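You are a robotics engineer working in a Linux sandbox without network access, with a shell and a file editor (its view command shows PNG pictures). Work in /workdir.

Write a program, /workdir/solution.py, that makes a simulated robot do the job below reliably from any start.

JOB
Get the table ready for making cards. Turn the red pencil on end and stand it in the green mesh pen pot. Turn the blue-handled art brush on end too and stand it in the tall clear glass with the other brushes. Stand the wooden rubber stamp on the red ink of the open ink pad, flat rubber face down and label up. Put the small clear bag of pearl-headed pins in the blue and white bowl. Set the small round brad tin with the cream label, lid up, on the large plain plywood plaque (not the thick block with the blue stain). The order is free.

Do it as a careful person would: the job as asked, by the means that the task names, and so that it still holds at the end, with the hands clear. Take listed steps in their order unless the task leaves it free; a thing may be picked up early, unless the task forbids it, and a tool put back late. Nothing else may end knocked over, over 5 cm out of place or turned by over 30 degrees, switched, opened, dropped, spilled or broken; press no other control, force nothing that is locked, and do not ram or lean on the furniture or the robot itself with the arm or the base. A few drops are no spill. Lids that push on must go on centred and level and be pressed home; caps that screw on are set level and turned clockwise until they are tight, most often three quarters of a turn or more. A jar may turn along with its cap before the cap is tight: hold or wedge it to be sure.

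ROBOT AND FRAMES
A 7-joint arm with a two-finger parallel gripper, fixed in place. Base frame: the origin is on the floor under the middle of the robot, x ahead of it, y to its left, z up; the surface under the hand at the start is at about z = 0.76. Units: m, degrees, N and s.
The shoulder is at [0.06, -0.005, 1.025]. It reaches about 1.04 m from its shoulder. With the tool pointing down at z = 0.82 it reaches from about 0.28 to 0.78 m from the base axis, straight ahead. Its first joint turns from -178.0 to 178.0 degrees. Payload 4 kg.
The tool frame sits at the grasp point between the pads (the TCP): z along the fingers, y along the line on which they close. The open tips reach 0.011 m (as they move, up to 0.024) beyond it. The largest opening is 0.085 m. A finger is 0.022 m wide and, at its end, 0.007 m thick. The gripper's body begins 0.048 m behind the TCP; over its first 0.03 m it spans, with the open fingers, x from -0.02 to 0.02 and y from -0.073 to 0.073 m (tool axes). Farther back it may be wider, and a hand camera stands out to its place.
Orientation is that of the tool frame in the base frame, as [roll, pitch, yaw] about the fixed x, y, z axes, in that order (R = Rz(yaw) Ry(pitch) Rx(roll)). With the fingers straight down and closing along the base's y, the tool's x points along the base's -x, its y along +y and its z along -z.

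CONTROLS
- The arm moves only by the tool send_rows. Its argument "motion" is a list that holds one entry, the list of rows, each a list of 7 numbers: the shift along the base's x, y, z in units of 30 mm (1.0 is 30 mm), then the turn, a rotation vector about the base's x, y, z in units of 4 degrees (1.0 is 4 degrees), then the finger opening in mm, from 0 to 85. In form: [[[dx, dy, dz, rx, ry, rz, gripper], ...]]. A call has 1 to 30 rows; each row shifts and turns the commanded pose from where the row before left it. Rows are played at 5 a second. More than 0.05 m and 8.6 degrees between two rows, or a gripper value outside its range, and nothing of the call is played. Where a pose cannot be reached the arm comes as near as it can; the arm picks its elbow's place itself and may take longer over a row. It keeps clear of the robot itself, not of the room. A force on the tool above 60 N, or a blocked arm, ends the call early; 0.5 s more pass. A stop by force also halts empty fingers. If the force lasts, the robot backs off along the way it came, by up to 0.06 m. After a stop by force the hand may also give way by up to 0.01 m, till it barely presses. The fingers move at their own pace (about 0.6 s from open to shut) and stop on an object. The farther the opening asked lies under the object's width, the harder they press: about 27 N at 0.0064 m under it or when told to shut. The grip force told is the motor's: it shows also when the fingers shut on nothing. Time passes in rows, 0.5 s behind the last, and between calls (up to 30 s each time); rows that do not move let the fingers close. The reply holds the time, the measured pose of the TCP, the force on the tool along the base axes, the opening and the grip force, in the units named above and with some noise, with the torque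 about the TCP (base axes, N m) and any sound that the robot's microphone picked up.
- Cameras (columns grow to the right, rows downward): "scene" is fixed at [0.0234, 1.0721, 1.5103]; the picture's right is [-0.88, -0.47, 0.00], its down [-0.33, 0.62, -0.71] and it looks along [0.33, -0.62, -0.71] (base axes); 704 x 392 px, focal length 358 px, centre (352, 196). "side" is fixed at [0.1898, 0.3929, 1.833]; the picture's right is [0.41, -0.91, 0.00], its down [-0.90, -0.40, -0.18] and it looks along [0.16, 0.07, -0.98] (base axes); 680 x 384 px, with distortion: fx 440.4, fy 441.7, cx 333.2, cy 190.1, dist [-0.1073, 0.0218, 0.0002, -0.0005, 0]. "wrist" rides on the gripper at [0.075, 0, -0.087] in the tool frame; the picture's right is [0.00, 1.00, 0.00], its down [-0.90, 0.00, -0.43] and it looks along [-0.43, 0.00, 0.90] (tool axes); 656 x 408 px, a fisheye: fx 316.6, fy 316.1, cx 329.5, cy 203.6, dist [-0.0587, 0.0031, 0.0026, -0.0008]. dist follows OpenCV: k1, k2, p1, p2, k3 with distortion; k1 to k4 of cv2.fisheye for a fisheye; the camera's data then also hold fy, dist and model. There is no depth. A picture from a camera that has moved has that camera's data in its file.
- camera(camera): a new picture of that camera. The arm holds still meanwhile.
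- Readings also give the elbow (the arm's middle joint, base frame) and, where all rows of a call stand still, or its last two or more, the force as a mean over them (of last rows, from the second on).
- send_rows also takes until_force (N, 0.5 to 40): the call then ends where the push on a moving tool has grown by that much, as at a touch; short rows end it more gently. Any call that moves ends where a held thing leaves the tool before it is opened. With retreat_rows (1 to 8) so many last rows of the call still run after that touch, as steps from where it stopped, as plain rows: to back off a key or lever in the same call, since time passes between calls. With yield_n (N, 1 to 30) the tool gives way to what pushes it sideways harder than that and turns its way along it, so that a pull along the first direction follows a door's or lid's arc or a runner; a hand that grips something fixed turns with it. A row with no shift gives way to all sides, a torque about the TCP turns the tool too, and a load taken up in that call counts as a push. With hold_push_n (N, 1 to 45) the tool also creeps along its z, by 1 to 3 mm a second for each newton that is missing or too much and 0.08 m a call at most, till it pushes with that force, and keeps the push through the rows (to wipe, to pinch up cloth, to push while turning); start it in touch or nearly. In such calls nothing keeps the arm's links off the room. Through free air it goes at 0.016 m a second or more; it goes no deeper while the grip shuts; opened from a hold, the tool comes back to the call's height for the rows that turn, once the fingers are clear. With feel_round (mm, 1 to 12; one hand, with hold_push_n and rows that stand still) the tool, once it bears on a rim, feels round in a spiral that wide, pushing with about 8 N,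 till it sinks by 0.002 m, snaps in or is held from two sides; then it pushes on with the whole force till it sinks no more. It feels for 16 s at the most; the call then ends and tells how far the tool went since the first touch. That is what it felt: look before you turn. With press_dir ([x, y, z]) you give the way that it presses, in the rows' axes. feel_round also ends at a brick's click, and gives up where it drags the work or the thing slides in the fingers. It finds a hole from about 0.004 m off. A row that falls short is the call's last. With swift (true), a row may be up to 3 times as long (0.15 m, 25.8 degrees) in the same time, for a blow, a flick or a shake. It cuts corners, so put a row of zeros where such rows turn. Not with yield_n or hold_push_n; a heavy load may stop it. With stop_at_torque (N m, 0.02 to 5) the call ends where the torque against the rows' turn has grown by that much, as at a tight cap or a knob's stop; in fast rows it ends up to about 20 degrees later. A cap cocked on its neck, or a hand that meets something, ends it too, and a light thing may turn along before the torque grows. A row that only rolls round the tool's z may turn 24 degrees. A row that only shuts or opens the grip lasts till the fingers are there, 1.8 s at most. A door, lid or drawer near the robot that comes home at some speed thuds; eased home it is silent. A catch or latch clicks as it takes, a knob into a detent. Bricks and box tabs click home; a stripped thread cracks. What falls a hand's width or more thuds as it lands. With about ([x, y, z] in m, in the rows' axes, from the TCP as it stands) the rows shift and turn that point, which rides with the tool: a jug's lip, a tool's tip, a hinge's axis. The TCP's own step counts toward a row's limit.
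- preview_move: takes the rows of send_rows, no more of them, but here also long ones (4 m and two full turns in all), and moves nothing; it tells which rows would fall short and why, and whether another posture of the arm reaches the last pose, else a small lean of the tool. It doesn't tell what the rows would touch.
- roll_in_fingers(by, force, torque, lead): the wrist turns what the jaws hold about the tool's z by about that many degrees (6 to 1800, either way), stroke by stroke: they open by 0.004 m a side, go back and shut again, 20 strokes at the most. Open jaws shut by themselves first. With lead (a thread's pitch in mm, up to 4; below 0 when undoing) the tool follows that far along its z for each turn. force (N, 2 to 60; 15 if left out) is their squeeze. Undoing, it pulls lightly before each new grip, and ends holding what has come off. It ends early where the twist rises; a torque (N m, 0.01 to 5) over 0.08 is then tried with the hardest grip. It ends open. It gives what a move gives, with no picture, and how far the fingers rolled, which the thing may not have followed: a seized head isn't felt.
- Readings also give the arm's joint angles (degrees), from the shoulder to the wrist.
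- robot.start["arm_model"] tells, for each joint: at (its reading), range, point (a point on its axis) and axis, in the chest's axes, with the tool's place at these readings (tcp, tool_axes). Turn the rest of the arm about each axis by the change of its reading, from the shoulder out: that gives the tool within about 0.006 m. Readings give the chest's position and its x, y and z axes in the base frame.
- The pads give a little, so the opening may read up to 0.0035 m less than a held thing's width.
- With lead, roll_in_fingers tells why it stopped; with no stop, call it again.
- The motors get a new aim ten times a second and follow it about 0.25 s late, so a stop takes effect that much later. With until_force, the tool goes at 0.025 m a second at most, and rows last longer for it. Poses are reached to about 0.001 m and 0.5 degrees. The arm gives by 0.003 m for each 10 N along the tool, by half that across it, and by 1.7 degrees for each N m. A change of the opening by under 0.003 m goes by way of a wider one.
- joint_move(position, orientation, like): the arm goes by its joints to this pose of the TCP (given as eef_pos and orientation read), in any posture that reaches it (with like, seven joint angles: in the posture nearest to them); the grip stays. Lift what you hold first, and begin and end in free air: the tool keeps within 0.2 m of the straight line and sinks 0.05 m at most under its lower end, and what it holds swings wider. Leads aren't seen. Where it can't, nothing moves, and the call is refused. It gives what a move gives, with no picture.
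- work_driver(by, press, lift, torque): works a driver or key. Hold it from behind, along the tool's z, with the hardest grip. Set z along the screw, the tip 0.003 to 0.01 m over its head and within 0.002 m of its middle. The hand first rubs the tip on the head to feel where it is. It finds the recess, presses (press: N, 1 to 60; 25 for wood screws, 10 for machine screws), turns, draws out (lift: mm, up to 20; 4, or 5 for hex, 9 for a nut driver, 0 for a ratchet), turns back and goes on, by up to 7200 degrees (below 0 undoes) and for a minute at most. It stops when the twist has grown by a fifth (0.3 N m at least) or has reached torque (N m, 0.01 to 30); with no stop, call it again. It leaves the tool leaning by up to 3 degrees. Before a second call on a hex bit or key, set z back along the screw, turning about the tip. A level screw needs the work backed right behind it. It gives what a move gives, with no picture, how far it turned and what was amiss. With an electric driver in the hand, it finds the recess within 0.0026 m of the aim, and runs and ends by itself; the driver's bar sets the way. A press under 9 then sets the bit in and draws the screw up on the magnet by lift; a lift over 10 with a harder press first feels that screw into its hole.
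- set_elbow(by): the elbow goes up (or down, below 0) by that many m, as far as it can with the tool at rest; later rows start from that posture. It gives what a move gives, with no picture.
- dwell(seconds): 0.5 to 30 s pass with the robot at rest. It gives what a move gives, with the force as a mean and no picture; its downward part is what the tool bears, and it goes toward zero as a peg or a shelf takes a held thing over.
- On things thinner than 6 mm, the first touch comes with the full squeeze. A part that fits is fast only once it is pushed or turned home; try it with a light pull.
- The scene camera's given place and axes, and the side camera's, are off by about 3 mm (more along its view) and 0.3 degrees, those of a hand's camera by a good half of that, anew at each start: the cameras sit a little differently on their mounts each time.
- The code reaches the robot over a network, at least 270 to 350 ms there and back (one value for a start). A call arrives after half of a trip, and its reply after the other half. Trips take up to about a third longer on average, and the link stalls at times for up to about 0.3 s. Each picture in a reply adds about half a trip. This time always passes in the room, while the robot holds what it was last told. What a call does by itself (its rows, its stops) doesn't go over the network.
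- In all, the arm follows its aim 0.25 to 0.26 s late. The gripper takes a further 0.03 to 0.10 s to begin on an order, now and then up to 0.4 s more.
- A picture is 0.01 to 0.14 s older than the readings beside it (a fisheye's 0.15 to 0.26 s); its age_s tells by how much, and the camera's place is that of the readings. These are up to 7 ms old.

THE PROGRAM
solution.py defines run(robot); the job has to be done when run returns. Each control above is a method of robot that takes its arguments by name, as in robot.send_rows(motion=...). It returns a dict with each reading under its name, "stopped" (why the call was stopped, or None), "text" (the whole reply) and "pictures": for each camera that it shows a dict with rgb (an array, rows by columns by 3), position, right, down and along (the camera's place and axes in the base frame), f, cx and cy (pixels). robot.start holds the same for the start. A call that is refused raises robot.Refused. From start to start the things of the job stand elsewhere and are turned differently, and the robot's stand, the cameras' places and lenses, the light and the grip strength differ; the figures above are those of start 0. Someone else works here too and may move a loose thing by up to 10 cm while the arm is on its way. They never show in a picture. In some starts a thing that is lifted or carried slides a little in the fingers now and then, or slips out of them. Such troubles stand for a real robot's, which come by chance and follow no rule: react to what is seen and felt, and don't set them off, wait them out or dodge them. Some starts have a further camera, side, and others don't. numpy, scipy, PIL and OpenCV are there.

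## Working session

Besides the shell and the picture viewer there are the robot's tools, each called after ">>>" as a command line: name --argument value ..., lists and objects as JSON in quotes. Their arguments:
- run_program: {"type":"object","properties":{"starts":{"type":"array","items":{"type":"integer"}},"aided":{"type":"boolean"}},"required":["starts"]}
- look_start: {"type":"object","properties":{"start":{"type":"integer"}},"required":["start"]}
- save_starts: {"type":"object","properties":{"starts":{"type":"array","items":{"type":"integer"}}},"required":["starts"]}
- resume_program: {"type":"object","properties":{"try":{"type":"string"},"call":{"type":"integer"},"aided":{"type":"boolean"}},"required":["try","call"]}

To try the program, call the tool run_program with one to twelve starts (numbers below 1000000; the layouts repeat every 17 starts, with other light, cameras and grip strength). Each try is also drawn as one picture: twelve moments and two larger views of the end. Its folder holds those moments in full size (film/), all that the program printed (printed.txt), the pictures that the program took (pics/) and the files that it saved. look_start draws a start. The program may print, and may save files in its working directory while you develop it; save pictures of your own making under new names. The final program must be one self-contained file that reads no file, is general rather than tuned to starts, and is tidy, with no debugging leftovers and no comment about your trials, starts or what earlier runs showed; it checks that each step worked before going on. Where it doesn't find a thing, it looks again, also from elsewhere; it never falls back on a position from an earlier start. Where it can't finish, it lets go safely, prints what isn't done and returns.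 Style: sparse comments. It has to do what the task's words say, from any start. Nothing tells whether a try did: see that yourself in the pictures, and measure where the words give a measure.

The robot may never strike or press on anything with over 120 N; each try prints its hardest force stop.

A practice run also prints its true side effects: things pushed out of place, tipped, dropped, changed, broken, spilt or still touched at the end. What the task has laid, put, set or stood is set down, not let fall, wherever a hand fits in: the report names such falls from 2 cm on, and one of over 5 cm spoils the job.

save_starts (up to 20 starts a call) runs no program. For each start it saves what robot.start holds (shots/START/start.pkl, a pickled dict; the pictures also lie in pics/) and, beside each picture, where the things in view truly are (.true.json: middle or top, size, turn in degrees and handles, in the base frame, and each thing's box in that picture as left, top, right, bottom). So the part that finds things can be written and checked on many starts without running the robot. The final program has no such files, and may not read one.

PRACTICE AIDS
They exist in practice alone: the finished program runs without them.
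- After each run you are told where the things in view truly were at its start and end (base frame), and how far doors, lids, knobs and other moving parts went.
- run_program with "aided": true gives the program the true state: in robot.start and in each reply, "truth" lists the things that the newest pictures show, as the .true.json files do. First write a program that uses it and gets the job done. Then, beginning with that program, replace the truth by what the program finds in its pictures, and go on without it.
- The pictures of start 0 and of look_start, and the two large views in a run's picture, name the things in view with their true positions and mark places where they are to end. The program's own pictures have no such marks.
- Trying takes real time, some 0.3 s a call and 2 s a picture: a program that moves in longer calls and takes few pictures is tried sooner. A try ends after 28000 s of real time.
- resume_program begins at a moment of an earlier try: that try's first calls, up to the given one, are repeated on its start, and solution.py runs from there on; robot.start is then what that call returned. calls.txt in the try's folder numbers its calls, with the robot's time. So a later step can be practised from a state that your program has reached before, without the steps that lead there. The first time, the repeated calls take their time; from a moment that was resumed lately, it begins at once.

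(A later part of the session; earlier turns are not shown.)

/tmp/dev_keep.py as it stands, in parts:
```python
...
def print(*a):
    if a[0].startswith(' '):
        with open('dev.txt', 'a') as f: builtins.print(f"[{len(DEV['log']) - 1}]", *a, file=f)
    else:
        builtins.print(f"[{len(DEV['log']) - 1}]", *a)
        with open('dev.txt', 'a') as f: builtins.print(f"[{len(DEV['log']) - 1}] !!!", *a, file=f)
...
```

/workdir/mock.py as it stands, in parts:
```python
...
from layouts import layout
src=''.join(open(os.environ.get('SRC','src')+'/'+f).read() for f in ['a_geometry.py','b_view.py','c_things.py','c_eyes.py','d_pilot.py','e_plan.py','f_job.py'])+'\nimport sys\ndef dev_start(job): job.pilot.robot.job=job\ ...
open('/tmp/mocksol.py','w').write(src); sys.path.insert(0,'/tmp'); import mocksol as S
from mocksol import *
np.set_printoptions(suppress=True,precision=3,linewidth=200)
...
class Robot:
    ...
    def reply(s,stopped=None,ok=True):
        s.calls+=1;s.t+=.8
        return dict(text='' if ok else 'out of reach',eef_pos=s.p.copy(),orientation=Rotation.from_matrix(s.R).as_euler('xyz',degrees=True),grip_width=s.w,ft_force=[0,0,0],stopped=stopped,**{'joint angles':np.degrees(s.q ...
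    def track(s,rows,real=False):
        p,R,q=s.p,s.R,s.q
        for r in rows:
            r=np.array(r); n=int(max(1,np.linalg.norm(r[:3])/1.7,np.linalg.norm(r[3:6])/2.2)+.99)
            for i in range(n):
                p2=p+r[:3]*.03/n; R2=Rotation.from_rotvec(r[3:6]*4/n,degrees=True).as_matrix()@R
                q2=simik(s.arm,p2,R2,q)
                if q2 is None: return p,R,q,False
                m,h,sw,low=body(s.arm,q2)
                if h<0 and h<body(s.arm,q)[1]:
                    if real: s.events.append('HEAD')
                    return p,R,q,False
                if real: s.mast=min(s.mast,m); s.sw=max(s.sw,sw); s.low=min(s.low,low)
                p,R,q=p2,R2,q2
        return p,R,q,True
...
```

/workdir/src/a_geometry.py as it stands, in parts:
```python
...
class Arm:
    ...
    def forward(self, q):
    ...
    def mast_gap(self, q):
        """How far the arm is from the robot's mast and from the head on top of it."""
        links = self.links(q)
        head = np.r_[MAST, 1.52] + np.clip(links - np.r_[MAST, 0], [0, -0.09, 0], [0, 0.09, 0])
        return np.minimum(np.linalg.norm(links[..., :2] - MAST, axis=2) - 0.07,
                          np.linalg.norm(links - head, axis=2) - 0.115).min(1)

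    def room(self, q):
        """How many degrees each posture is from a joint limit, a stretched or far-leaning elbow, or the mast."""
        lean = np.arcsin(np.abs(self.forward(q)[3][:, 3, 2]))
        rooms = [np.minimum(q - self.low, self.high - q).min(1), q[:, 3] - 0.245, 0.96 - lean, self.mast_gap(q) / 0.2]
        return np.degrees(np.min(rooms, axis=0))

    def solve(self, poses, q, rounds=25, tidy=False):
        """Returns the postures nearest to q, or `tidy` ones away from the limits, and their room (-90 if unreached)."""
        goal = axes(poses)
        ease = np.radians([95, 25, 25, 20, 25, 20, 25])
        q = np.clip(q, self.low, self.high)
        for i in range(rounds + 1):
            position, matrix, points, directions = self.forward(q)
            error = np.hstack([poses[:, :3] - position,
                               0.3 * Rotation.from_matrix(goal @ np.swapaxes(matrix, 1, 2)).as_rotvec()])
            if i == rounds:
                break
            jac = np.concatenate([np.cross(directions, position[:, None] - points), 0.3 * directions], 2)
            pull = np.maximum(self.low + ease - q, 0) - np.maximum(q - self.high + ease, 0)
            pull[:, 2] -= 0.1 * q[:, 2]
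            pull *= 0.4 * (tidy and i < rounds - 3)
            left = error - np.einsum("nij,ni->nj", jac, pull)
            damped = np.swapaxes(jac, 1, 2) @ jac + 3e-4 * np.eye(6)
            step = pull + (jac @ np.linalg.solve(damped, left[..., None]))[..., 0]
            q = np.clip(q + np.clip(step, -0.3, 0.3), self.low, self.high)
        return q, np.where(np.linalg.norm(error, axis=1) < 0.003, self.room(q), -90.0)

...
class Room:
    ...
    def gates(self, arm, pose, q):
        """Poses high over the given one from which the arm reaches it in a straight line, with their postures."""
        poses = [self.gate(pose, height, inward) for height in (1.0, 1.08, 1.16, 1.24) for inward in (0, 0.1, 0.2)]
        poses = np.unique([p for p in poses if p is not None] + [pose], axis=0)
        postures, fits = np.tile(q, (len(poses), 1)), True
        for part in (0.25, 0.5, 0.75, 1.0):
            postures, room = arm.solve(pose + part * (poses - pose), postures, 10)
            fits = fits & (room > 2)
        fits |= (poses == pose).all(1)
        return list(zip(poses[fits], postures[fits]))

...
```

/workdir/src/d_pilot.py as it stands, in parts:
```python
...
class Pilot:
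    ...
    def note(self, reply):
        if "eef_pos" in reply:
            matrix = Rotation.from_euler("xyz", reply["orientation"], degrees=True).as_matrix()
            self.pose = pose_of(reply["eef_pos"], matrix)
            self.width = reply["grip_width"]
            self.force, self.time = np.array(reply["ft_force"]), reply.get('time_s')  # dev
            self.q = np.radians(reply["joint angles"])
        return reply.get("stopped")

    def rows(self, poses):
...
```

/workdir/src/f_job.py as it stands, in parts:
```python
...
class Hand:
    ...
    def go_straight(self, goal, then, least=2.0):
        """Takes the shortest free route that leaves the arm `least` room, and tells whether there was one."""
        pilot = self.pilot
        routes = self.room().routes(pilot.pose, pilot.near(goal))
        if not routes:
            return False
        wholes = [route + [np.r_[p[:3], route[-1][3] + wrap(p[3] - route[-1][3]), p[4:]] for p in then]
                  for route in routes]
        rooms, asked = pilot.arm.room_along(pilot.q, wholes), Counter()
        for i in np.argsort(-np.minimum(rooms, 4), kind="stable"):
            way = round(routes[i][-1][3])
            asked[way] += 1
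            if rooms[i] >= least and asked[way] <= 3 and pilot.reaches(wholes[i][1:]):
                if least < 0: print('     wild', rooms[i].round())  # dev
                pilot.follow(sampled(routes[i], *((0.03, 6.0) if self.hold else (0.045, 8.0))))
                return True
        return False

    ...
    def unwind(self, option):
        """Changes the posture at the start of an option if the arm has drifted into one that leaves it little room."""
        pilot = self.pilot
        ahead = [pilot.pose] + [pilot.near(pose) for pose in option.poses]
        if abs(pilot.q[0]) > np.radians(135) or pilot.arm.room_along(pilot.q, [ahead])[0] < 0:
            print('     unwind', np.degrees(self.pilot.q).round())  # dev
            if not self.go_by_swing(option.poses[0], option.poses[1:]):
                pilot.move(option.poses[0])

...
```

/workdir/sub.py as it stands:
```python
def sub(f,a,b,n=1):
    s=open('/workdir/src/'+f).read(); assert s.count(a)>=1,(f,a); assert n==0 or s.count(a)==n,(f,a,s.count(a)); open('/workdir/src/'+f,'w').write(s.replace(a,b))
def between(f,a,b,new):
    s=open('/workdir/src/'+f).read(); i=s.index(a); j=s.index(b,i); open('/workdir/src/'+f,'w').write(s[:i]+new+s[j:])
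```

```bash
cd /workdir; export OMP_NUM_THREADS=1 OPENBLAS_NUM_THREADS=1; cp mock.py /tmp/mock_old.py; sed -i "s#/tmp/mocksol.py#/tmp/mocksolo.py#; s/import mocksol as S/import mocksolo as S/; s/from mocksol import/from mocksolo import/" /tmp/mock_old.py; (SRC=src_bak8 PYTHONPATH=. python3 /tmp/mock_old.py 17 | tail -1 | cut -c1-300;  SRC=src_bak8 PYTHONPATH=. python3 /tmp/mock_old.py 26 | tail -1 | cut -c1-300) & python3 mock.py 9 | cut -c1-200; wait
```

```text
     refresh stamp ([0.526, 0.262, 0.76, -150.0], 1.0, 1.0, 1.0, 3.3)
   grip stamp [  0.524   0.266   0.788 -60.     38.      0.   ] 3.53 None
DBG 23 [  0.51    0.29    0.869 -60.     38.      0.   ] [ 0.423  0.202  1.026 29.057 20.927  0.   ] [106.   5.  84. 114. -10.  45.  12.] ['']
     ease [-0.052 -0.029  0.05  30.     0.     0.   ]
     refresh stamp ([0.527, 0.261, 0.76, -150.0], 1.0, 1.0, 1.0, 2.3)
     refresh stamp ([0.526, 0.262, 0.76, -150.0], 1.0, 1.0, 1.0, 2.0)
     refresh stamp ([0.526, 0.261, 0.76, -150.0], 1.0, 1.0, 1.0, 0.9)
     width stamp 0.062 [0 0 0] tilt 38.0
   way [  0.827   0.349   0.802 -11.     38.      0.   ] 1.97 [ 48.  64.  36.  49.  -5.  44. -47.]
     refresh pad ([0.831, 0.348, 0.76, 91.0], 1.0, 1.0, 1.0, 2.3)
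     refresh pad ([0.83, 0.348, 0.76, 91.0], 1.0, 1.0, 1.0, 1.7)
     feel: the force on the tool changed [0.    0.    0.013] [0 0 0]
     landed stamp -0.0009375000000000355
     refresh pad ([0.832, 0.348, 0.76, 91.0], 1.0, 1.0, 1.0, 2.3)
     refresh pad ([0.831, 0.347, 0.76, 91.0], 1.0, 1.0, 1.0, 0.9)
     refresh stamp ([0.831, 0.348, 0.774, -101.0], 1.0, 1.0, 1.0, 1.2)
     refresh tin ([0.658, 0.572, 0.76, -138.0], 1.0, 1.0, 1.0, 1.1)
   grip tin [ 0.657  0.572  0.784 43.774 22.     0.   ] 0.18 None
     refresh tin ([0.657, 0.572, 0.76, -138.0], 1.0, 1.0, 1.0, 0.7)
     refresh tin ([0.657, 0.572, 0.76, -138.0], 1.0, 1.0, 1.0, 0.4)
     refresh tin ([0.656, 0.572, 0.76, -138.0], 1.0, 1.0, 1.0, 0.9)
     width tin 0.071 [0 0 0] tilt 22.0
   way [ 0.299  0.595  0.793 68.1   22.     0.   ] 0.0 [70. 37.  3. 95. -4. 27.  4.]
     refresh plaque ([0.301, 0.594, 0.76, 36.0], 1.0, 1.0, 1.0, 2.6)
     refresh plaque ([0.301, 0.595, 0.76, 36.0], 1.0, 1.0, 1.0, 1.2)
     feel: the force on the tool changed [0.    0.    0.013] [0 0 0]
     landed tin -0.0009375000000000355
     refresh plaque ([0.299, 0.593, 0.76, 36.0], 1.0, 1.0, 1.0, 2.0)
     refresh plaque ([0.299, 0.595, 0.76, 36.0], 1.0, 1.0, 1.0, 1.2)
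     refresh tin ([0.299, 0.593, 0.769, -113.674], 1.0, 1.0, 1.0, 2.4)
     refresh bag ([0.46, 0.629, 0.76, 33.0], 1.0, 1.0, 1.0, 0.6)
   grip bag [  0.455   0.637   0.792 123.     30.      0.   ] 2.29 None
     refresh bag ([0.457, 0.628, 0.76, 33.0], 1.0, 1.0, 1.0, 2.6)
     refresh bag ([0.459, 0.63, 0.76, 33.0], 1.0, 1.0, 1.0, 2.6)
     refresh bag ([0.461, 0.629, 0.76, 33.0], 1.0, 1.0, 1.0, 2.5)
     width bag 0.06 [0 0 0] tilt 30.0
   way [ 0.341  0.793  0.814 70.472 30.     0.   ] 1.96 [71. 61.  1. 42. -1. 47.  1.]
     refresh bowl ([0.338, 0.782, 0.76, -17.0], 1.0, 1.0, 1.0, 0.6)
     refresh bowl ([0.34, 0.78, 0.76, -17.0], 1.0, 1.0, 1.0, 2.8)
     feel: the force on the tool changed [0.    0.    0.013] [0 0 0]
     landed bag -0.0009375000000000355
     refresh bowl ([0.34, 0.78, 0.76, -17.0], 1.0, 1.0, 1.0, 0.3)
     refresh bowl ([0.337, 0.779, 0.76, -17.0], 1.0, 1.0, 1.0, 2.8)
     refresh glass ([0.726, 0.231, 0.76, -129.0], 1.0, 1.0, 1.0, 0.4)
     refresh brush ([0.458, 0.313, 0.76, 83.0], 1.0, 1.0, 1.0, 1.0)
   shift brush 1.3 [ 0.  0.  0. 90.] 0.0
     refresh brush ([0.458, 0.312, 0.76, 83.0], 1.0, 1.0, 1.0, 1.1)
     refresh brush ([0.457, 0.314, 0.76, 83.0], 1.0, 1.0, 1.0, 2.0)
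     feel: the force on the tool changed [0.    0.    0.013] [0 0 0]
     refresh brush ([0.458, 0.313, 0.76, 83.0], 1.0, 1.0, 1.0, 0.8)
     width brush 0.008 [0 0 0] tilt -0.0
     feel: the force on the tool changed [0.    0.    0.013] [0 0 0]
     landed brush -0.0009375000000000355
     refresh brush ([0.456, 0.313, 0.76, 173.0], 1.0, 1.0, 1.0, 1.9)
   grip brush [  0.374   0.323   0.784 353.     55.      0.   ] 0.47 None
     unwind [ -59.  -58. -122.  122.   30.   18. -117.]
     refresh brush ([0.458, 0.314, 0.76, 173.0], 1.0, 1.0, 1.0, 2.1)
     refresh brush ([0.457, 0.313, 0.76, 173.0], 1.0, 1.0, 1.0, 1.3)
     feel: the force on the tool changed [0.    0.    0.013] [0 0 0]
     refresh brush ([0.458, 0.312, 0.76, 173.0], 1.0, 1.0, 1.0, 1.7)
     width brush 0.008 [0 0 0] tilt 55.0
     ease [  0.     0.     0.05 -30.   -15.     0.  ]
   way [  0.697   0.258   0.967 161.741 -38.914   4.178] 0.25 [-127.  -29. -156.   63.   18.   69.  122.]
     refresh glass ([0.724, 0.235, 0.76, -129.0], 1.0, 1.0, 1.0, 4.4)
     refresh glass ([0.723, 0.232, 0.76, -129.0], 1.0, 1.0, 1.0, 2.4)
     refresh glass ([0.725, 0.232, 0.76, -129.0], 1.0, 1.0, 1.0, 1.3)
     refresh glass ([0.726, 0.231, 0.76, -129.0], 1.0, 1.0, 1.0, 1.5)
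     feel: the force on the tool changed [0.    0.    0.013] [0 0 0]
     landed brush -0.0009375000000000355
     refresh glass ([0.725, 0.231, 0.76, -129.0], 1.0, 1.0, 1.0, 1.1)
     refresh glass ([0.726, 0.232, 0.76, -129.0], 1.0, 1.0, 1.0, 1.7)
     refresh pencil ([0.286, 0.441, 0.76, 152.0], 1.0, 1.0, 1.0, 2.6)
   grip pencil [  0.343   0.411   0.786 152.     48.      0.   ] 0.03 None
     unwind [-149.  -55. -171.   74.  -43.   88.  144.]
     swing 2
     refresh pencil ([0.284, 0.442, 0.76, 152.0], 1.0, 1.0, 1.0, 2.0)
     refresh pencil ([0.283, 0.444, 0.76, 152.0], 1.0, 1.0, 1.0, 2.0)
     feel: the force on the tool changed [0.    0.    0.013] [0 0 0]
     refresh pencil ([0.284, 0.439, 0.76, 152.0], 1.0, 1.0, 1.0, 5.1)
     width pencil 0.008 [0 0 0] tilt 48.0
   way [   0.589    0.451    0.915 -139.53   -36.289    0.   ] 0.03 [  65.   21.   33.   99.  -34.   24. -150.]
     refresh pot ([0.579, 0.441, 0.76, 169.0], 1.0, 1.0, 1.0, 1.7)
     refresh pot ([0.578, 0.441, 0.76, 169.0], 1.0, 1.0, 1.0, 1.0)
     refresh pot ([0.579, 0.441, 0.76, 169.0], 1.0, 1.0, 1.0, 0.7)
     refresh pot ([0.579, 0.441, 0.76, 169.0], 1.0, 1.0, 1.0, 0.5)
     feel: the force on the tool changed [0.    0.    0.013] [0 0 0]
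     landed pencil -0.0009375000000000355
     refresh pot ([0.58, 0.439, 0.76, 169.0], 1.0, 1.0, 1.0, 2.7)
     refresh pot ([0.58, 0.441, 0.76, 169.0], 1.0, 1.0, 1.0, 2.7)
     refresh pot ([0.576, 0.441, 0.76, 169.0], 1.0, 1.0, 1.0, 3.6)
     refresh glass ([0.725, 0.231, 0.76, -129.0], 1.0, 1.0, 1.0, 1.4)
     refresh bowl ([0.339, 0.782, 0.76, -17.0], 1.0, 1.0, 1.0, 3.0)
     refresh plaque ([0.299, 0.596, 0.76, 36.0], 1.0, 1.0, 1.0, 1.1)
     refresh tin ([0.3, 0.595, 0.769, -113.674], 1.0, 1.0, 1.0, 2.2)
     refresh pad ([0.831, 0.347, 0.76, 91.0], 1.0, 1.0, 1.0, 0.5)
     refresh stamp ([0.83, 0.348, 0.774, -101.0], 1.0, 1.0, 1.0, 1.0)
All five things are in their places.
9 t=355 calls=144 pics=68 jumps=2 mast=-0.063 sw=52 low=1.14 cpu=40 placed=5 wild 0 unw 0 [] [] [] []Traceback (most recent call last):
  File "/tmp/mock_old.py", line 5, in <module>
    open('/tmp/mocksolo.py','w').write(src); sys.path.insert(0,'/tmp'); import mocksolo as S
                                                                        ^^^^^^^^^^^^^^^^^^^^
  File "/tmp/mocksolo.py", line 13, in <module>
    import cv2
ModuleNotFoundError: No module named 'cv2'
Traceback (most recent call last):
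  File "/tmp/mock_old.py", line 5, in <module>
    open('/tmp/mocksolo.py','w').write(src); sys.path.insert(0,'/tmp'); import mocksolo as S
                                                                        ^^^^^^^^^^^^^^^^^^^^
  File "/tmp/mocksolo.py", line 13, in <module>
    import cv2
ModuleNotFoundError: No module named 'cv2'
```

```bash
cd /workdir; export OMP_NUM_THREADS=1 OPENBLAS_NUM_THREADS=1; python3 - <<'E'
from sub import *
between('a_geometry.py','    def room(self, q):','    def solve(','''    def room(self, q):
        """How many degrees each posture is from a joint limit, an awkward elbow or the mast."""
        limits, lean = np.minimum(q - self.low, self.high - q).min(1), np.arcsin(np.abs(self.forward(q)[3][:, 3, 2]))
        return np.degrees(np.min([limits, 1.7 - np.abs(q[:, 2]), q[:, 3] - 0.245, 0.96 - lean, 5 * self.mast_gap(q)], 0))

''')
sub('a_geometry.py','''        postures, fits = np.tile(q, (len(poses), 1)), True
''','''        postures, fits, now = np.tile(q, (len(poses), 1)), True, arm.room(q[None])[0]
''')
sub('a_geometry.py','fits = fits & (room > 2)','fits = fits & (room > (2 if now > 2 else now - 10))')
sub('f_job.py','abs(pilot.q[0]) > np.radians(135) or ','')
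E
(SRC=src_bak8 PYTHONPATH=$PYTHONPATH:. python3 /tmp/mock_old.py 17 | tail -1 | cut -c1-300;  SRC=src_bak8 PYTHONPATH=$PYTHONPATH:. python3 /tmp/mock_old.py 26 | tail -1 | cut -c1-300); time python3 mock.py 0 17 2>&1 | cut -c1-300
```

```text
17 t=316 calls=136 pics=81 jumps=0 mast=0.058 sw=41 low=1.13 cpu=37 placed=4 wild 0 unw 0 [] [] [] []
26 t=294 calls=129 pics=79 jumps=2 mast=-0.064 sw=73 low=1.05 cpu=22 placed=4 wild 0 unw 0 [] [] [] []
1 t=335 calls=145 pics=68 jumps=7 mast=0.032 sw=33 low=1.17 cpu=24 placed=5 wild 0 unw 0 ['brush'] ['st1.54', 'ti0.0', 'ba2.36', 'br0.56', 'pe2.34'] [] []
0 t=310 calls=136 pics=68 jumps=1 mast=0.033 sw=48 low=1.15 cpu=24 placed=5 wild 0 unw 0 ['brush'] ['st1.29', 'ti0.17', 'ba3.55', 'br3.28', 'pe1.19'] [] []
2 t=295 calls=123 pics=64 jumps=2 mast=0.018 sw=36 low=1.16 cpu=16 placed=5 wild 0 unw 0 [] ['st0.5', 'ti0.32', 'ba1.98', 'br0.4', 'pe0.08'] [] []
3 t=332 calls=143 pics=68 jumps=4 mast=0.053 sw=44 low=1.18 cpu=21 placed=5 wild 0 unw 0 ['brush'] ['st0.61', 'ti0.0', 'ba1.97', 'br0.3', 'pe0.03'] [] []
5 t=322 calls=139 pics=68 jumps=3 mast=0.024 sw=46 low=1.13 cpu=22 placed=5 wild 0 unw 0 ['brush'] ['st1.71', 'ti0.18', 'ba2.56', 'br0.65', 'pe0.28'] [] []
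4 t=350 calls=148 pics=73 jumps=6 mast=0.017 sw=52 low=1.18 cpu=36 placed=5 wild 1 unw 0 ['brush'] ['st3.64', 'ti0.0', 'ba3.1', 'br0.46', 'pe1.81'] [] []
6 t=320 calls=139 pics=68 jumps=3 mast=0.047 sw=52 low=1.15 cpu=21 placed=5 wild 0 unw 1 ['brush'] ['st0.73', 'ti0.0', 'ba4.9', 'br0.83', 'pe0.28'] [] []
7 t=281 calls=120 pics=64 jumps=1 mast=0.023 sw=52 low=1.13 cpu=14 placed=5 wild 0 unw 0 [] ['st0.67', 'ti0.18', 'ba2.57', 'br0.3', 'pe0.23'] [] []
8 t=332 calls=133 pics=64 jumps=11 mast=0.028 sw=53 low=1.14 cpu=21 placed=5 wild 0 unw 0 [] ['st3.29', 'ti0.0', 'ba2.74', 'br1.61', 'pe0.29'] [] []
9 t=355 calls=147 pics=68 jumps=5 mast=-0.067 sw=46 low=1.14 cpu=38 placed=5 wild 0 unw 1 ['brush'] ['st3.53', 'ti0.18', 'ba2.29', 'br0.47', 'pe0.03'] [] ["DBG 23 [  0.51    0.29    0.869 -60.     38.      0.   ] [ 0.423  0.202  1.026 29.057 20.927  0.   ] [106.   5.  84. 114. -10.  45.  12.] ['']"]
10 t=386 calls=173 pics=76 jumps=4 mast=0.026 sw=46 low=1.14 cpu=42 placed=5 wild 0 unw 0 ['stamp', 'brush', 'pencil'] ['st1.78', 'ti0.0', 'ba2.85', 'br0.51', 'pe0.23'] [] []
11 t=326 calls=140 pics=68 jumps=2 mast=0.013 sw=40 low=1.17 cpu=35 placed=5 wild 0 unw 1 ['pencil'] ['st1.09', 'ti0.18', 'ba5.15', 'br0.5', 'pe0.53'] [] []
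12 t=310 calls=135 pics=68 jumps=0 mast=0.044 sw=48 low=1.15 cpu=24 placed=5 wild 0 unw 0 ['brush'] ['st0.76', 'ti0.25', 'ba1.88', 'br0.75', 'pe0.03'] [] []
13 t=316 calls=137 pics=68 jumps=1 mast=0.029 sw=45 low=1.19 cpu=22 placed=5 wild 1 unw 0 ['brush'] ['st0.91', 'ti0.0', 'ba1.99', 'br0.75', 'pe0.64'] [] []
14 t=316 calls=139 pics=68 jumps=3 mast=0.025 sw=48 low=1.17 cpu=18 placed=5 wild 0 unw 0 ['brush'] ['st1.62', 'ti0.0', 'ba2.5', 'br0.5', 'pe0.23'] [] []
16 t=336 calls=144 pics=68 jumps=4 mast=0.033 sw=49 low=1.18 cpu=23 placed=5 wild 0 unw 0 ['brush'] ['st2.9', 'ti0.0', 'ba1.98', 'br1.47', 'pe0.18'] [] ["DBG 4 [ 0.303  0.447  0.912 61.461 20.556  0.   ] [ 0.376  0.558  0.908 60.56  43.383 -0.   ] [  80.   35.   29.  109. -110.   16.  102.] ['']", "
15 t=387 calls=170 pics=76 jumps=2 mast=0.019 sw=51 low=1.15 cpu=34 placed=5 wild 0 unw 0 ['stamp', 'brush', 'pencil'] ['st0.7', 'ti0.0', 'ba1.98', 'br2.01', 'pe0.23'] [] []
real	3m39.462s
user	7m12.105s
sys	0m0.186s
```

```bash
cd /workdir; export OMP_NUM_THREADS=1 OPENBLAS_NUM_THREADS=1; sed -i 's/                if real: s.mast=min/                if real and os.environ.get("V"): print("   q",np.degrees(q2).round(),round(m,3),pose_of(p2,R2))\n                if real: s.mast=min/' mock.py; V=1 python3 mock.py 9 > /tmp/o9 & V=1 python3 mock.py 16 > /tmp/o16; wait; n=$(grep -n " -0.0[0-9]* \[" /tmp/o9 | grep "   q" | head -1 | cut -d: -f1); sed -n $((n-32)),$((n+12))p /tmp/o9 | cut -c1-170; echo; n=$(grep -n DBG /tmp/o16 | head -1 | cut -d: -f1); sed -n $((n-12)),$((n+12))p /tmp/o16 | cut -c1-190
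```

```text
   q [ 44.  44.   8.  95.  -8.  42. -39.] 0.139 [ 0.45   0.314  0.784 -7.    -0.     0.   ]
   q [ 44.  44.   8.  95.  -8.  42. -39.] 0.139 [ 0.45   0.314  0.784 -7.    -0.     0.   ]
   q [ 44.  44.   8.  95.  -8.  42. -39.] 0.139 [ 0.45   0.314  0.784 -7.    -0.     0.   ]
   q [ 44.  44.   8.  95.  -8.  42. -39.] 0.139 [ 0.45   0.314  0.784 -7.    -0.     0.   ]
   q [ 44.  43.   8.  94.  -8.  43. -39.] 0.139 [ 0.45   0.314  0.794 -7.    -0.     0.   ]
   q [ 44.  42.   8.  94.  -8.  45. -39.] 0.139 [ 0.45   0.314  0.804 -7.    -0.     0.   ]
   q [ 44.  41.   8.  94.  -8.  46. -39.] 0.138 [ 0.45   0.314  0.814 -7.    -0.     0.   ]
   q [ 44.  40.   8.  93.  -7.  48. -40.] 0.138 [ 0.45   0.314  0.828 -7.    -0.     0.   ]
   q [ 44.  38.   9.  92.  -7.  50. -40.] 0.138 [ 0.45   0.314  0.841 -7.    -0.     0.   ]
   q [ 44.  37.   9.  92.  -7.  52. -40.] 0.138 [ 0.45   0.314  0.854 -7.    -0.     0.   ]
   q [ 44.  36.   9.  91.  -7.  54. -40.] 0.138 [ 0.45   0.314  0.868 -7.    -0.     0.   ]
   q [ 45.  35.   9.  90.  -6.  56. -40.] 0.138 [ 0.45   0.314  0.881 -7.    -0.     0.   ]
   q [ 45.  34.   9.  89.  -6.  58. -41.] 0.138 [ 0.45   0.314  0.894 -7.    -0.     0.   ]
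   q [ 45.  31.   9.  93.  -3.  54. -37.] 0.137 [ 0.444  0.308  0.901 -0.547  2.869  0.   ]
   q [ 46.  28.   8.  96.  -1.  51. -33.] 0.137 [0.438 0.303 0.908 5.906 5.739 0.   ]
   q [ 46.  25.   7. 101.   1.  47. -29.] 0.137 [ 0.433  0.298  0.915 12.358  8.608  0.   ]
   q [ 45.  22.   5. 105.   3.  42. -24.] 0.138 [ 0.427  0.292  0.922 18.811 11.477  0.   ]
   q [ 44.  19.   4. 109.   4.  38. -18.] 0.139 [ 0.422  0.287  0.929 25.264 14.347  0.   ]
   q [ 41.  16.   1. 113.   3.  34. -10.] 0.14 [ 0.416  0.281  0.936 31.717 17.216  0.   ]
   q [ 36.  13.  -2. 116.   1.  30.  -1.] 0.141 [ 0.41   0.276  0.943 38.17  20.086  0.   ]
   q [ 36.  13.  -2. 116.   1.  30.  -1.] 0.141 [ 0.41   0.276  0.943 38.17  20.086  0.   ]
     refresh brush ([0.456, 0.313, 0.76, 173.0], 1.0, 1.0, 1.0, 1.9)
   grip brush [  0.374   0.323   0.784 353.     55.      0.   ] 0.47 None
   q [ 36.   7.  -2. 119.   0.  34.  -0.] 0.141 [ 0.384  0.255  0.969 38.17  20.086  0.   ]
   q [ 36.   0.  -2. 120.  -0.  40.   0.] 0.141 [ 0.358  0.234  0.996 38.17  20.086  0.   ]
   q [ 35.  -6.  -2. 121.  -1.  46.   1.] 0.138 [ 0.332  0.214  1.023 38.17  20.086  0.   ]
   q [ 35.  -9.  -7. 125.   4.  40. -12.] 0.13 [ 0.325  0.219  1.023 32.523 24.45   0.   ]
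   q [ 32. -11. -15. 128.  12.  36. -29.] 0.116 [ 0.318  0.224  1.023 26.877 28.814  0.   ]
   q [ 26. -12. -27. 130.  21.  34. -48.] 0.094 [ 0.311  0.229  1.023 21.231 33.179  0.   ]
   q [ 17. -13. -43. 132.  31.  34. -68.] 0.068 [ 0.304  0.234  1.023 15.585 37.543  0.   ]
   q [  6. -13. -61. 132.  41.  38. -87.] 0.042 [ 0.296  0.238  1.023  9.939 41.907  0.   ]
   q [  -9.  -13.  -82.  131.   47.   43. -104.] 0.015 [ 0.288  0.243  1.023  4.292 46.271  0.   ]
   q [ -21.  -21.  -95.  130.   43.   44. -108.] -0.03 [ 0.281  0.247  1.023 -1.354 50.636  0.   ]
   q [ -27.  -29. -101.  127.   38.   47. -110.] -0.063 [ 0.273  0.251  1.023 -7.    55.     0.   ]
   q [ -37.  -35. -106.  128.   36.   38. -111.] -0.037 [ 0.286  0.267  0.989 -7.    55.     0.   ]
   q [ -44.  -40. -111.  127.   34.   32. -112.] -0.017 [ 0.299  0.282  0.955 -7.    55.     0.   ]
   q [ -50.  -46. -115.  127.   33.   26. -113.] -0.038 [ 0.312  0.297  0.922 -7.    55.     0.   ]
   q [ -55.  -52. -119.  125.   31.   21. -115.] -0.055 [ 0.325  0.312  0.888 -7.    55.     0.   ]
   q [ -59.  -58. -122.  122.   30.   18. -117.] -0.06 [ 0.338  0.328  0.855 -7.    55.     0.   ]
     unwind [ -59.  -58. -122.  122.   30.   18. -117.]
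   q [ -58.  -53. -120.  122.   31.   21. -114.] -0.067 [ 0.338  0.328  0.883 -7.    55.     0.   ]
   q [ -57.  -49. -119.  121.   32.   25. -112.] -0.059 [ 0.338  0.328  0.911 -7.    55.     0.   ]
   q [ -56.  -45. -117.  120.   33.   29. -110.] -0.057 [ 0.338  0.328  0.939 -7.    55.     0.   ]
   q [ -54.  -40. -116.  119.   34.   33. -107.] -0.052 [ 0.338  0.328  0.967 -7.    55.     0.   ]
   q [ -53.  -36. -115.  117.   35.   38. -105.] -0.046 [ 0.338  0.328  0.996 -7.    55.     0.   ]

   q [ 82.  42.  57.  51. -42.  80.  20.] 0.075 [ 0.395  0.587  1.1   60.259 21.711  0.   ]
   q [ 82.  44.  56.  54. -43.  75.  21.] 0.075 [ 0.402  0.599  1.062 60.259 21.711  0.   ]
   q [ 82.  47.  55.  56. -45.  71.  22.] 0.076 [ 0.409  0.612  1.024 60.259 21.711  0.   ]
   q [ 81.  50.  53.  57. -47.  68.  23.] 0.078 [ 0.417  0.624  0.987 60.259 21.711  0.   ]
   q [ 80.  54.  52.  56. -48.  65.  24.] 0.08 [ 0.424  0.637  0.949 60.259 21.711  0.   ]
   q [ 79.  58.  51.  56. -50.  62.  24.] 0.082 [ 0.431  0.649  0.911 60.259 21.711  0.   ]
   q [ 83.  52.  49.  72. -55.  47.  34.] 0.071 [ 0.423  0.635  0.91  60.259 29.031  0.   ]
   q [ 84.  47.  43.  86. -65.  32.  49.] 0.068 [ 0.415  0.622  0.909 60.259 36.351  0.   ]
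   q [ 77.  40.  26.  97. -88.  15.  79.] 0.088 [ 0.408  0.608  0.908 60.259 43.672 -0.   ]
   q [  87.   44.   41.  107. -130.   28.  114.] 0.061 [ 0.4    0.595  0.907 60.259 50.992 -0.   ]
     refresh bowl ([0.458, 0.697, 0.76, -38.0], 1.0, 1.0, 1.0, 1.8)
   q [  80.   35.   29.  109. -110.   16.  102.] 0.079 [ 0.376  0.558  0.908 60.56  43.383 -0.   ]
DBG 4 [ 0.303  0.447  0.912 61.461 20.556  0.   ] [ 0.376  0.558  0.908 60.56  43.383 -0.   ] [  80.   35.   29.  109. -110.   16.  102.] ['']
DBG 3 [ 0.303  0.447  0.912 61.461 20.556  0.   ] [ 0.376  0.558  0.908 60.56  43.383 -0.   ] [  80.   35.   29.  109. -110.   16.  102.] ['']
DBG 3 [ 0.303  0.447  0.912 61.461 20.556  0.   ] [ 0.376  0.558  0.908 60.56  43.383 -0.   ] [  80.   35.   29.  109. -110.   16.  102.] ['']
DBG 3 [ 0.303  0.447  0.912 61.461 20.556  0.   ] [ 0.376  0.558  0.908 60.56  43.383 -0.   ] [  80.   35.   29.  109. -110.   16.  102.] ['']
tin: the arm finds no clear way
   q [  41.   35.  -29.  104. -113.  -17.  120.] 0.14 [ 0.364  0.541  0.911 60.74  36.543  0.   ]
   q [  34.   37.  -42.  100. -124.  -30.  133.] 0.141 [ 0.352  0.524  0.914 60.92  29.703  0.   ]
   q [  31.   39.  -48.   96. -131.  -41.  141.] 0.141 [ 0.341  0.507  0.917 61.1   22.864  0.   ]
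   q [  31.   40.  -51.   92. -137.  -50.  146.] 0.141 [ 0.329  0.49   0.919 61.281 16.024  0.   ]
   q [  32.   41.  -52.   88. -141.  -60.  149.] 0.141 [ 0.317  0.473  0.922 61.461  9.184  0.   ]
     refresh plaque ([0.33, 0.497, 0.76, -9.0], 1.0, 1.0, 1.0, 3.2)
     refresh tin ([0.331, 0.499, 0.769, -101.012], 1.0, 1.0, 1.0, 2.0)
   q [  32.   41.  -52.   88. -141.  -60.  149.] 0.141 [ 0.317  0.473  0.922 61.461  9.184  0.   ]
```

```bash
cd /workdir; export OMP_NUM_THREADS=1 OPENBLAS_NUM_THREADS=1; python3 - <<'E'
from sub import *
sub('f_job.py','np.argsort(-np.minimum(rooms, 4), kind="stable")','np.argsort(-np.minimum(rooms // 4, 3), kind="stable")')
sub('f_job.py',"if least < 0: print('     wild', rooms[i].round())  # dev","if rooms[i] < 12: print('     wild' if least < 0 else '     tight', rooms[i].round())  # dev")
sub('d_pilot.py','''            self.q = np.radians(reply["joint angles"])
''','''            self.q = np.radians(reply["joint angles"])
            if self.arm.room(self.q[None])[0] < -1: print('     ROOM', self.arm.room(self.q[None])[0].round(), self.arm.mast_gap(self.q[None])[0].round(3), reply["joint angles"])  # dev
''')
E
time python3 mock.py 0 17 2>&1 | cut -c1-250
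```

```text
1 t=334 calls=145 pics=68 jumps=7 mast=0.034 sw=33 low=1.17 cpu=25 placed=5 wild 0 unw 0 ['brush'] ['st1.54', 'ti0.0', 'ba2.36', 'br0.56', 'pe2.34'] [] []
0 t=310 calls=136 pics=68 jumps=1 mast=0.059 sw=40 low=1.15 cpu=25 placed=5 wild 0 unw 0 ['brush'] ['st1.29', 'ti0.17', 'ba3.55', 'br3.28', 'pe1.19'] [] []
2 t=295 calls=122 pics=64 jumps=2 mast=0.047 sw=36 low=1.16 cpu=18 placed=5 wild 0 unw 0 [] ['st0.5', 'ti0.32', 'ba1.98', 'br0.4', 'pe0.08'] [] []
3 t=343 calls=147 pics=68 jumps=7 mast=0.061 sw=46 low=1.12 cpu=25 placed=5 wild 0 unw 0 ['brush'] ['st0.61', 'ti0.0', 'ba1.97', 'br0.3', 'pe0.03'] [] []
5 t=324 calls=139 pics=68 jumps=3 mast=0.038 sw=46 low=1.13 cpu=28 placed=5 wild 0 unw 0 ['brush'] ['st1.71', 'ti0.18', 'ba2.56', 'br0.65', 'pe0.28'] [] []
4 t=363 calls=151 pics=73 jumps=7 mast=-0.022 sw=52 low=1.18 cpu=45 placed=5 wild 1 unw 1 ['brush'] ['st3.64', 'ti0.0', 'ba3.1', 'br0.46', 'pe1.81'] [] []
6 t=317 calls=137 pics=68 jumps=1 mast=0.043 sw=37 low=1.16 cpu=26 placed=5 wild 0 unw 0 ['brush'] ['st0.73', 'ti0.0', 'ba4.9', 'br0.83', 'pe0.28'] [] []
7 t=285 calls=120 pics=64 jumps=1 mast=0.034 sw=52 low=1.13 cpu=18 placed=5 wild 0 unw 0 [] ['st0.67', 'ti0.18', 'ba2.57', 'br0.3', 'pe0.23'] [] []
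8 t=331 calls=133 pics=64 jumps=11 mast=0.028 sw=26 low=1.18 cpu=25 placed=5 wild 0 unw 0 [] ['st3.29', 'ti0.0', 'ba2.74', 'br1.61', 'pe0.29'] [] []
9 t=352 calls=146 pics=68 jumps=5 mast=0.055 sw=50 low=1.12 cpu=44 placed=5 wild 0 unw 0 ['brush'] ['st3.53', 'ti0.18', 'ba2.29', 'br0.47', 'pe0.03'] [] ["DBG 23 [  0.51    0.29    0.869 -60.     38.      0.   ] [ 0.423  0.202  1.026 29.057 20.927  0
10 t=389 calls=173 pics=76 jumps=4 mast=0.044 sw=46 low=1.14 cpu=47 placed=5 wild 0 unw 0 ['stamp', 'brush', 'pencil'] ['st1.78', 'ti0.0', 'ba2.85', 'br0.51', 'pe0.23'] [] []
11 t=316 calls=135 pics=68 jumps=0 mast=0.046 sw=30 low=1.18 cpu=38 placed=5 wild 0 unw 0 ['pencil'] ['st1.09', 'ti0.18', 'ba5.06', 'br0.5', 'pe0.53'] [] []
12 t=302 calls=134 pics=68 jumps=0 mast=0.049 sw=47 low=1.16 cpu=25 placed=5 wild 0 unw 0 ['brush'] ['st0.76', 'ti0.25', 'ba1.88', 'br0.75', 'pe0.03'] [] []
13 t=321 calls=137 pics=68 jumps=1 mast=0.038 sw=43 low=1.18 cpu=24 placed=5 wild 1 unw 0 ['brush'] ['st0.91', 'ti0.0', 'ba1.99', 'br0.75', 'pe0.64'] [] []
14 t=322 calls=141 pics=68 jumps=4 mast=0.034 sw=36 low=1.17 cpu=21 placed=5 wild 0 unw 0 ['brush'] ['st1.62', 'ti0.0', 'ba2.5', 'br0.5', 'pe0.23'] [] []
15 t=388 calls=170 pics=76 jumps=2 mast=0.072 sw=41 low=1.16 cpu=42 placed=5 wild 0 unw 0 ['stamp', 'brush', 'pencil'] ['st0.7', 'ti0.0', 'ba1.98', 'br2.01', 'pe0.23'] [] []
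16 t=415 calls=161 pics=84 jumps=7 mast=0.051 sw=37 low=1.18 cpu=40 placed=5 wild 0 unw 0 ['brush'] ['st2.9', 'ti0.0', 'ba1.98', 'pe0.18', 'br1.46'] [] ['brush: the arm finds no clear way', 'brush: the arm finds no clear way', 'brush: the arm finds n
real	4m21.941s
user	8m24.593s
sys	0m0.334s
```

```bash
cd /workdir; export OMP_NUM_THREADS=1 OPENBLAS_NUM_THREADS=1; V=1 python3 mock.py 4 > /tmp/o4 & V=1 python3 mock.py 16 > /tmp/o16; wait; n=$(grep -n "no clear" /tmp/o16 | head -1 | cut -d: -f1); sed -n $((n-22)),$((n+45))p /tmp/o16 | cut -c1-190; echo; n=$(grep -n "wild -" /tmp/o4 | head -1 | cut -d: -f1); sed -n $((n-8)),$((n+35))p /tmp/o4 | cut -c1-190
```

```text
   q [ 43.  13. -13.  99.  51.  60. -91.] 0.139 [  0.497   0.268   1.095 -11.422  43.765  -0.   ]
   q [ 42.  12. -12. 100.  50.  63. -93.] 0.14 [  0.497   0.227   1.095 -18.595  43.042  -0.   ]
   q [ 40.  11. -10. 100.  48.  65. -95.] 0.14 [  0.496   0.186   1.095 -25.768  42.32   -0.   ]
   q [ 38.  10.  -8. 101.  46.  67. -96.] 0.141 [  0.496   0.145   1.095 -32.941  41.597  -0.   ]
   q [ 35.  10.  -6. 101.  45.  69. -97.] 0.141 [  0.496   0.104   1.095 -40.113  40.874  -0.   ]
   q [ 32.  10.  -3. 100.  43.  70. -98.] 0.141 [  0.495   0.064   1.095 -47.286  40.151  -0.   ]
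   q [ 29.  10.  -1. 100.  42.  71. -98.] 0.141 [  0.495   0.023   1.095 -54.459  39.429  -0.   ]
   q [ 29.  10.  -1. 100.  42.  71. -98.] 0.141 [  0.495   0.023   1.095 -54.459  39.429  -0.   ]
   q [ 29.  10.  -1. 100.  42.  71. -98.] 0.141 [  0.495   0.023   1.095 -54.459  39.429  -0.   ]
   q [ 25.   7.   0. 103.  43.  63. -90.] 0.141 [  0.51    0.004   1.095 -46.959  39.429  -0.   ]
   q [ 21.   5.   2. 105.  42.  54. -79.] 0.141 [  0.526  -0.014   1.095 -39.459  39.429  -0.   ]
   q [ 16.   4.   4. 107.  38.  46. -66.] 0.141 [  0.541  -0.033   1.095 -31.959  39.429  -0.   ]
   q [ 11.   3.   6. 107.  30.  38. -48.] 0.141 [  0.557  -0.051   1.095 -24.459  39.429  -0.   ]
   q [  4.   4.   7. 107.  16.  32. -25.] 0.14 [  0.573  -0.07    1.095 -16.959  39.429   0.   ]
   q [ -7.   6.   3. 104.  -1.  30.   1.] 0.14 [ 0.588 -0.088  1.095 -9.459 39.429  0.   ]
   q [-18.   4.  -1. 106. -18.  32.  27.] 0.139 [ 0.567 -0.1    1.095 -1.959 39.429  0.   ]
   q [-26.   3.  -2. 107. -31.  38.  49.] 0.138 [ 0.547 -0.113  1.095  5.541 39.429  0.   ]
   q [-32.   4.   0. 107. -39.  46.  67.] 0.138 [ 0.526 -0.125  1.095 13.041 39.429  0.   ]
   q [-37.   5.   2. 105. -42.  55.  80.] 0.138 [ 0.505 -0.138  1.095 20.541 39.429  0.   ]
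   q [-41.   7.   4. 103. -43.  64.  90.] 0.137 [ 0.485 -0.15   1.095 28.041 39.429  0.   ]
   q [-44.  10.   6. 100. -43.  72.  99.] 0.137 [ 0.464 -0.162  1.095 35.541 39.429  0.   ]
   q [-44.  10.   6. 100. -43.  72.  99.] 0.137 [ 0.464 -0.162  1.095 35.541 39.429  0.   ]
brush: the arm finds no clear way
   q [-44.  10.   6. 100. -43.  72.  99.] 0.137 [ 0.464 -0.162  1.095 35.541 39.429  0.   ]
   q [-40.   7.   5. 103. -43.  64.  90.] 0.137 [ 0.485 -0.15   1.095 28.041 39.429  0.   ]
   q [-36.   5.   3. 105. -42.  55.  80.] 0.138 [ 0.505 -0.138  1.095 20.541 39.429  0.   ]
   q [-31.   4.   1. 107. -39.  46.  67.] 0.138 [ 0.526 -0.125  1.095 13.041 39.429  0.   ]
   q [-26.   3.  -1. 107. -31.  38.  49.] 0.138 [ 0.547 -0.113  1.095  5.541 39.429  0.   ]
   q [-19.   4.  -2. 106. -18.  32.  27.] 0.139 [ 0.567 -0.1    1.095 -1.959 39.429  0.   ]
   q [ -8.   6.   1. 104.  -1.  30.   1.] 0.14 [ 0.588 -0.088  1.095 -9.459 39.429  0.   ]
   q [  3.   4.   6. 107.  16.  32. -25.] 0.14 [  0.573  -0.07    1.095 -16.959  39.429   0.   ]
   q [ 11.   3.   6. 107.  30.  38. -48.] 0.141 [  0.557  -0.051   1.095 -24.459  39.429  -0.   ]
   q [ 17.   4.   5. 107.  38.  46. -66.] 0.141 [  0.541  -0.033   1.095 -31.959  39.429  -0.   ]
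   q [ 22.   5.   3. 105.  41.  54. -79.] 0.141 [  0.526  -0.014   1.095 -39.459  39.429  -0.   ]
   q [ 26.   7.   1. 103.  42.  63. -89.] 0.141 [  0.51    0.004   1.095 -46.959  39.429  -0.   ]
   q [ 29.  10.  -0. 100.  42.  71. -98.] 0.141 [  0.495   0.023   1.095 -54.459  39.429  -0.   ]
   q [ 29.  10.  -0. 100.  42.  71. -98.] 0.141 [  0.495   0.023   1.095 -54.459  39.429  -0.   ]
   q [ 29.  10.  -0. 100.  42.  71. -98.] 0.141 [  0.495   0.023   1.095 -54.459  39.429  -0.   ]
   q [ 25.   7.   1. 103.  43.  63. -89.] 0.141 [  0.51    0.004   1.095 -46.959  39.429  -0.   ]
   q [ 21.   5.   2. 105.  42.  54. -79.] 0.141 [  0.526  -0.014   1.095 -39.459  39.429  -0.   ]
   q [ 16.   4.   4. 107.  38.  46. -66.] 0.141 [  0.541  -0.033   1.095 -31.959  39.429  -0.   ]
   q [ 11.   3.   6. 107.  30.  38. -48.] 0.141 [  0.557  -0.051   1.095 -24.459  39.429   0.   ]
   q [  4.   4.   7. 107.  16.  32. -25.] 0.14 [  0.573  -0.07    1.095 -16.959  39.429   0.   ]
   q [ -6.   6.   4. 104.  -1.  30.   1.] 0.14 [ 0.588 -0.088  1.095 -9.459 39.429  0.   ]
   q [-18.   4.  -1. 106. -18.  32.  27.] 0.139 [ 0.567 -0.1    1.095 -1.959 39.429  0.   ]
   q [-26.   3.  -1. 107. -31.  38.  49.] 0.138 [ 0.547 -0.113  1.095  5.541 39.429  0.   ]
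   q [-32.   4.   0. 107. -39.  46.  67.] 0.138 [ 0.526 -0.125  1.095 13.041 39.429  0.   ]
   q [-36.   5.   3. 105. -42.  55.  80.] 0.138 [ 0.505 -0.138  1.095 20.541 39.429  0.   ]
   q [-40.   7.   4. 103. -43.  64.  90.] 0.137 [ 0.485 -0.15   1.095 28.041 39.429  0.   ]
   q [-44.  10.   6. 100. -43.  72.  99.] 0.137 [ 0.464 -0.162  1.095 35.541 39.429  0.   ]
   q [-44.  10.   6. 100. -43.  72.  99.] 0.137 [ 0.464 -0.162  1.095 35.541 39.429  0.   ]
brush: the arm finds no clear way
   q [-44.  10.   6. 100. -43.  72.  99.] 0.137 [ 0.464 -0.162  1.095 35.541 39.429  0.   ]
   q [-40.   7.   5. 103. -43.  64.  90.] 0.137 [ 0.485 -0.15   1.095 28.041 39.429  0.   ]
   q [-36.   5.   3. 105. -42.  55.  80.] 0.138 [ 0.505 -0.138  1.095 20.541 39.429  0.   ]
   q [-31.   4.   1. 107. -39.  46.  67.] 0.138 [ 0.526 -0.125  1.095 13.041 39.429  0.   ]
   q [-26.   3.  -1. 107. -31.  38.  49.] 0.138 [ 0.547 -0.113  1.095  5.541 39.429  0.   ]
   q [-19.   4.  -2. 106. -18.  32.  27.] 0.139 [ 0.567 -0.1    1.095 -1.959 39.429  0.   ]
   q [ -8.   6.   2. 104.  -1.  30.   1.] 0.14 [ 0.588 -0.088  1.095 -9.459 39.429  0.   ]
   q [  3.   4.   6. 107.  16.  32. -25.] 0.14 [  0.573  -0.07    1.095 -16.959  39.429   0.   ]
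   q [ 11.   3.   7. 107.  30.  38. -48.] 0.141 [  0.557  -0.051   1.095 -24.459  39.429  -0.   ]
   q [ 17.   4.   5. 107.  38.  46. -66.] 0.141 [  0.541  -0.033   1.095 -31.959  39.429  -0.   ]
   q [ 22.   5.   3. 105.  41.  54. -79.] 0.141 [  0.526  -0.014   1.095 -39.459  39.429  -0.   ]
   q [ 26.   7.   1. 103.  42.  63. -89.] 0.141 [  0.51    0.004   1.095 -46.959  39.429  -0.   ]
   q [ 29.  10.  -0. 100.  42.  71. -98.] 0.141 [  0.495   0.023   1.095 -54.459  39.429  -0.   ]
   q [ 29.  10.  -0. 100.  42.  71. -98.] 0.141 [  0.495   0.023   1.095 -54.459  39.429  -0.   ]
   q [ 29.  10.  -0. 100.  42.  71. -98.] 0.141 [  0.495   0.023   1.095 -54.459  39.429  -0.   ]
   q [ 26.   7.   1. 103.  42.  63. -89.] 0.141 [  0.51    0.004   1.095 -46.959  39.429  -0.   ]

   q [ 93.  37.  89.  98. -47.  59.  22.] 0.045 [ 0.493  0.303  1.034 18.638 25.348 -0.   ]
   q [ 96.  40.  91. 103. -47.  58.  17.] 0.036 [ 0.477  0.29   1.01  11.517 24.464  0.   ]
   q [ 98.  43.  93. 107. -48.  57.  12.] 0.03 [ 0.461  0.276  0.985  4.396 23.579  0.   ]
   q [100.  46.  94. 110. -50.  56.   6.] 0.026 [ 0.445  0.263  0.961 -2.725 22.695  0.   ]
   q [100.  50.  94. 114. -51.  56.   1.] 0.023 [ 0.43   0.249  0.936 -9.845 21.811  0.   ]
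   q [101.  53.  94. 117. -53.  57.  -4.] 0.022 [  0.414   0.236   0.912 -16.966  20.927   0.   ]
     refresh stamp ([0.471, 0.221, 0.76, -90.0], 1.0, 1.0, 1.0, 2.4)
   grip stamp [ 0.471  0.221  0.791 90.     0.     0.   ] 3.64 None
     wild -2.0
   q [102.  50.  99. 113. -48.  61.  -7.] 0.017 [  0.414   0.236   0.952 -16.966  20.927   0.   ]
   q [101.  47.  96. 112. -48.  60.   0.] 0.023 [ 0.421  0.248  0.952 -9.326 19.432  0.   ]
   q [ 98.  45.  92. 110. -48.  60.   7.] 0.031 [ 0.429  0.261  0.952 -1.685 17.938  0.   ]
   q [ 95.  43.  88. 107. -48.  60.  13.] 0.04 [ 0.437  0.274  0.952  5.955 16.443  0.   ]
   q [ 91.  41.  84. 104. -48.  61.  19.] 0.051 [ 0.445  0.287  0.952 13.596 14.948  0.   ]
   q [ 87.  41.  79. 101. -47.  62.  25.] 0.062 [ 0.453  0.3    0.952 21.236 13.453  0.   ]
   q [ 83.  41.  75.  97. -47.  65.  31.] 0.073 [ 0.46   0.312  0.952 28.877 11.958  0.   ]
   q [ 80.  41.  71.  93. -46.  67.  36.] 0.082 [ 0.468  0.325  0.952 36.517 10.464  0.   ]
   q [ 77.  40.  69.  93. -45.  68.  45.] 0.09 [ 0.468  0.31   0.952 44.157  8.969  0.   ]
   q [ 74.  39.  67.  92. -43.  69.  53.] 0.096 [ 0.469  0.295  0.952 51.798  7.474  0.   ]
   q [ 71.  38.  65.  92. -41.  70.  61.] 0.102 [ 0.469  0.28   0.952 59.438  5.979  0.   ]
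   q [ 69.  37.  63.  92. -39.  71.  68.] 0.106 [ 0.47   0.265  0.952 67.079  4.484  0.   ]
   q [ 67.  36.  61.  92. -36.  71.  76.] 0.11 [ 0.47   0.251  0.952 74.719  2.99   0.   ]
   q [ 65.  36.  60.  92. -34.  72.  83.] 0.113 [ 0.47   0.236  0.952 82.36   1.495  0.   ]
   q [ 64.  35.  58.  92. -31.  71.  90.] 0.115 [ 0.471  0.221  0.952 90.     0.     0.   ]
   q [ 63.  37.  57.  95. -34.  66.  92.] 0.117 [ 0.471  0.221  0.916 90.     0.     0.   ]
   q [ 62.  40.  55.  98. -37.  61.  95.] 0.119 [ 0.471  0.221  0.881 90.     0.     0.   ]
     refresh stamp ([0.47, 0.22, 0.76, -90.0], 1.0, 1.0, 1.0, 0.9)
   q [ 61.  42.  53. 100. -38.  59.  96.] 0.12 [ 0.47   0.22   0.861 90.    -0.     0.   ]
   q [ 61.  42.  53. 100. -39.  58.  96.] 0.12 [ 0.47   0.22   0.857 90.    -0.     0.   ]
   q [ 61.  42.  53. 100. -39.  58.  97.] 0.121 [ 0.47   0.22   0.853 90.    -0.     0.   ]
   q [ 61.  43.  52. 100. -39.  57.  97.] 0.121 [ 0.47   0.22   0.849 90.    -0.     0.   ]
   q [ 60.  43.  52. 101. -40.  57.  97.] 0.121 [ 0.47   0.22   0.845 90.    -0.     0.   ]
   q [ 60.  43.  52. 101. -40.  56.  98.] 0.121 [ 0.47   0.22   0.841 90.    -0.     0.   ]
   q [ 60.  44.  51. 101. -41.  56.  98.] 0.122 [ 0.47   0.22   0.838 90.    -0.     0.   ]
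   q [ 60.  44.  51. 101. -41.  56.  98.] 0.122 [ 0.47   0.22   0.834 90.    -0.     0.   ]
   q [ 60.  44.  51. 101. -41.  55.  98.] 0.122 [ 0.47  0.22  0.83 90.   -0.    0.  ]
   q [ 60.  45.  51. 102. -42.  55.  99.] 0.122 [ 0.47   0.22   0.826 90.    -0.     0.   ]
   q [ 59.  45.  50. 102. -42.  54.  99.] 0.123 [ 0.47   0.22   0.822 90.    -0.     0.   ]
   q [ 59.  45.  50. 102. -42.  54.  99.] 0.123 [ 0.47   0.22   0.818 90.    -0.     0.   ]
   q [ 59.  46.  50. 102. -43.  53. 100.] 0.123 [ 0.47   0.22   0.815 90.    -0.     0.   ]
     refresh stamp ([0.47, 0.22, 0.76, -90.0], 1.0, 1.0, 1.0, 0.2)
   q [ 59.  46.  49. 102. -43.  53. 100.] 0.123 [ 0.47   0.22   0.811 90.    -0.     0.   ]
   q [ 59.  46.  49. 102. -44.  52. 100.] 0.123 [ 0.47   0.22   0.808 90.    -0.     0.   ]
   q [ 58.  47.  49. 102. -44.  52. 100.] 0.124 [ 0.47   0.22   0.804 90.    -0.     0.   ]
```

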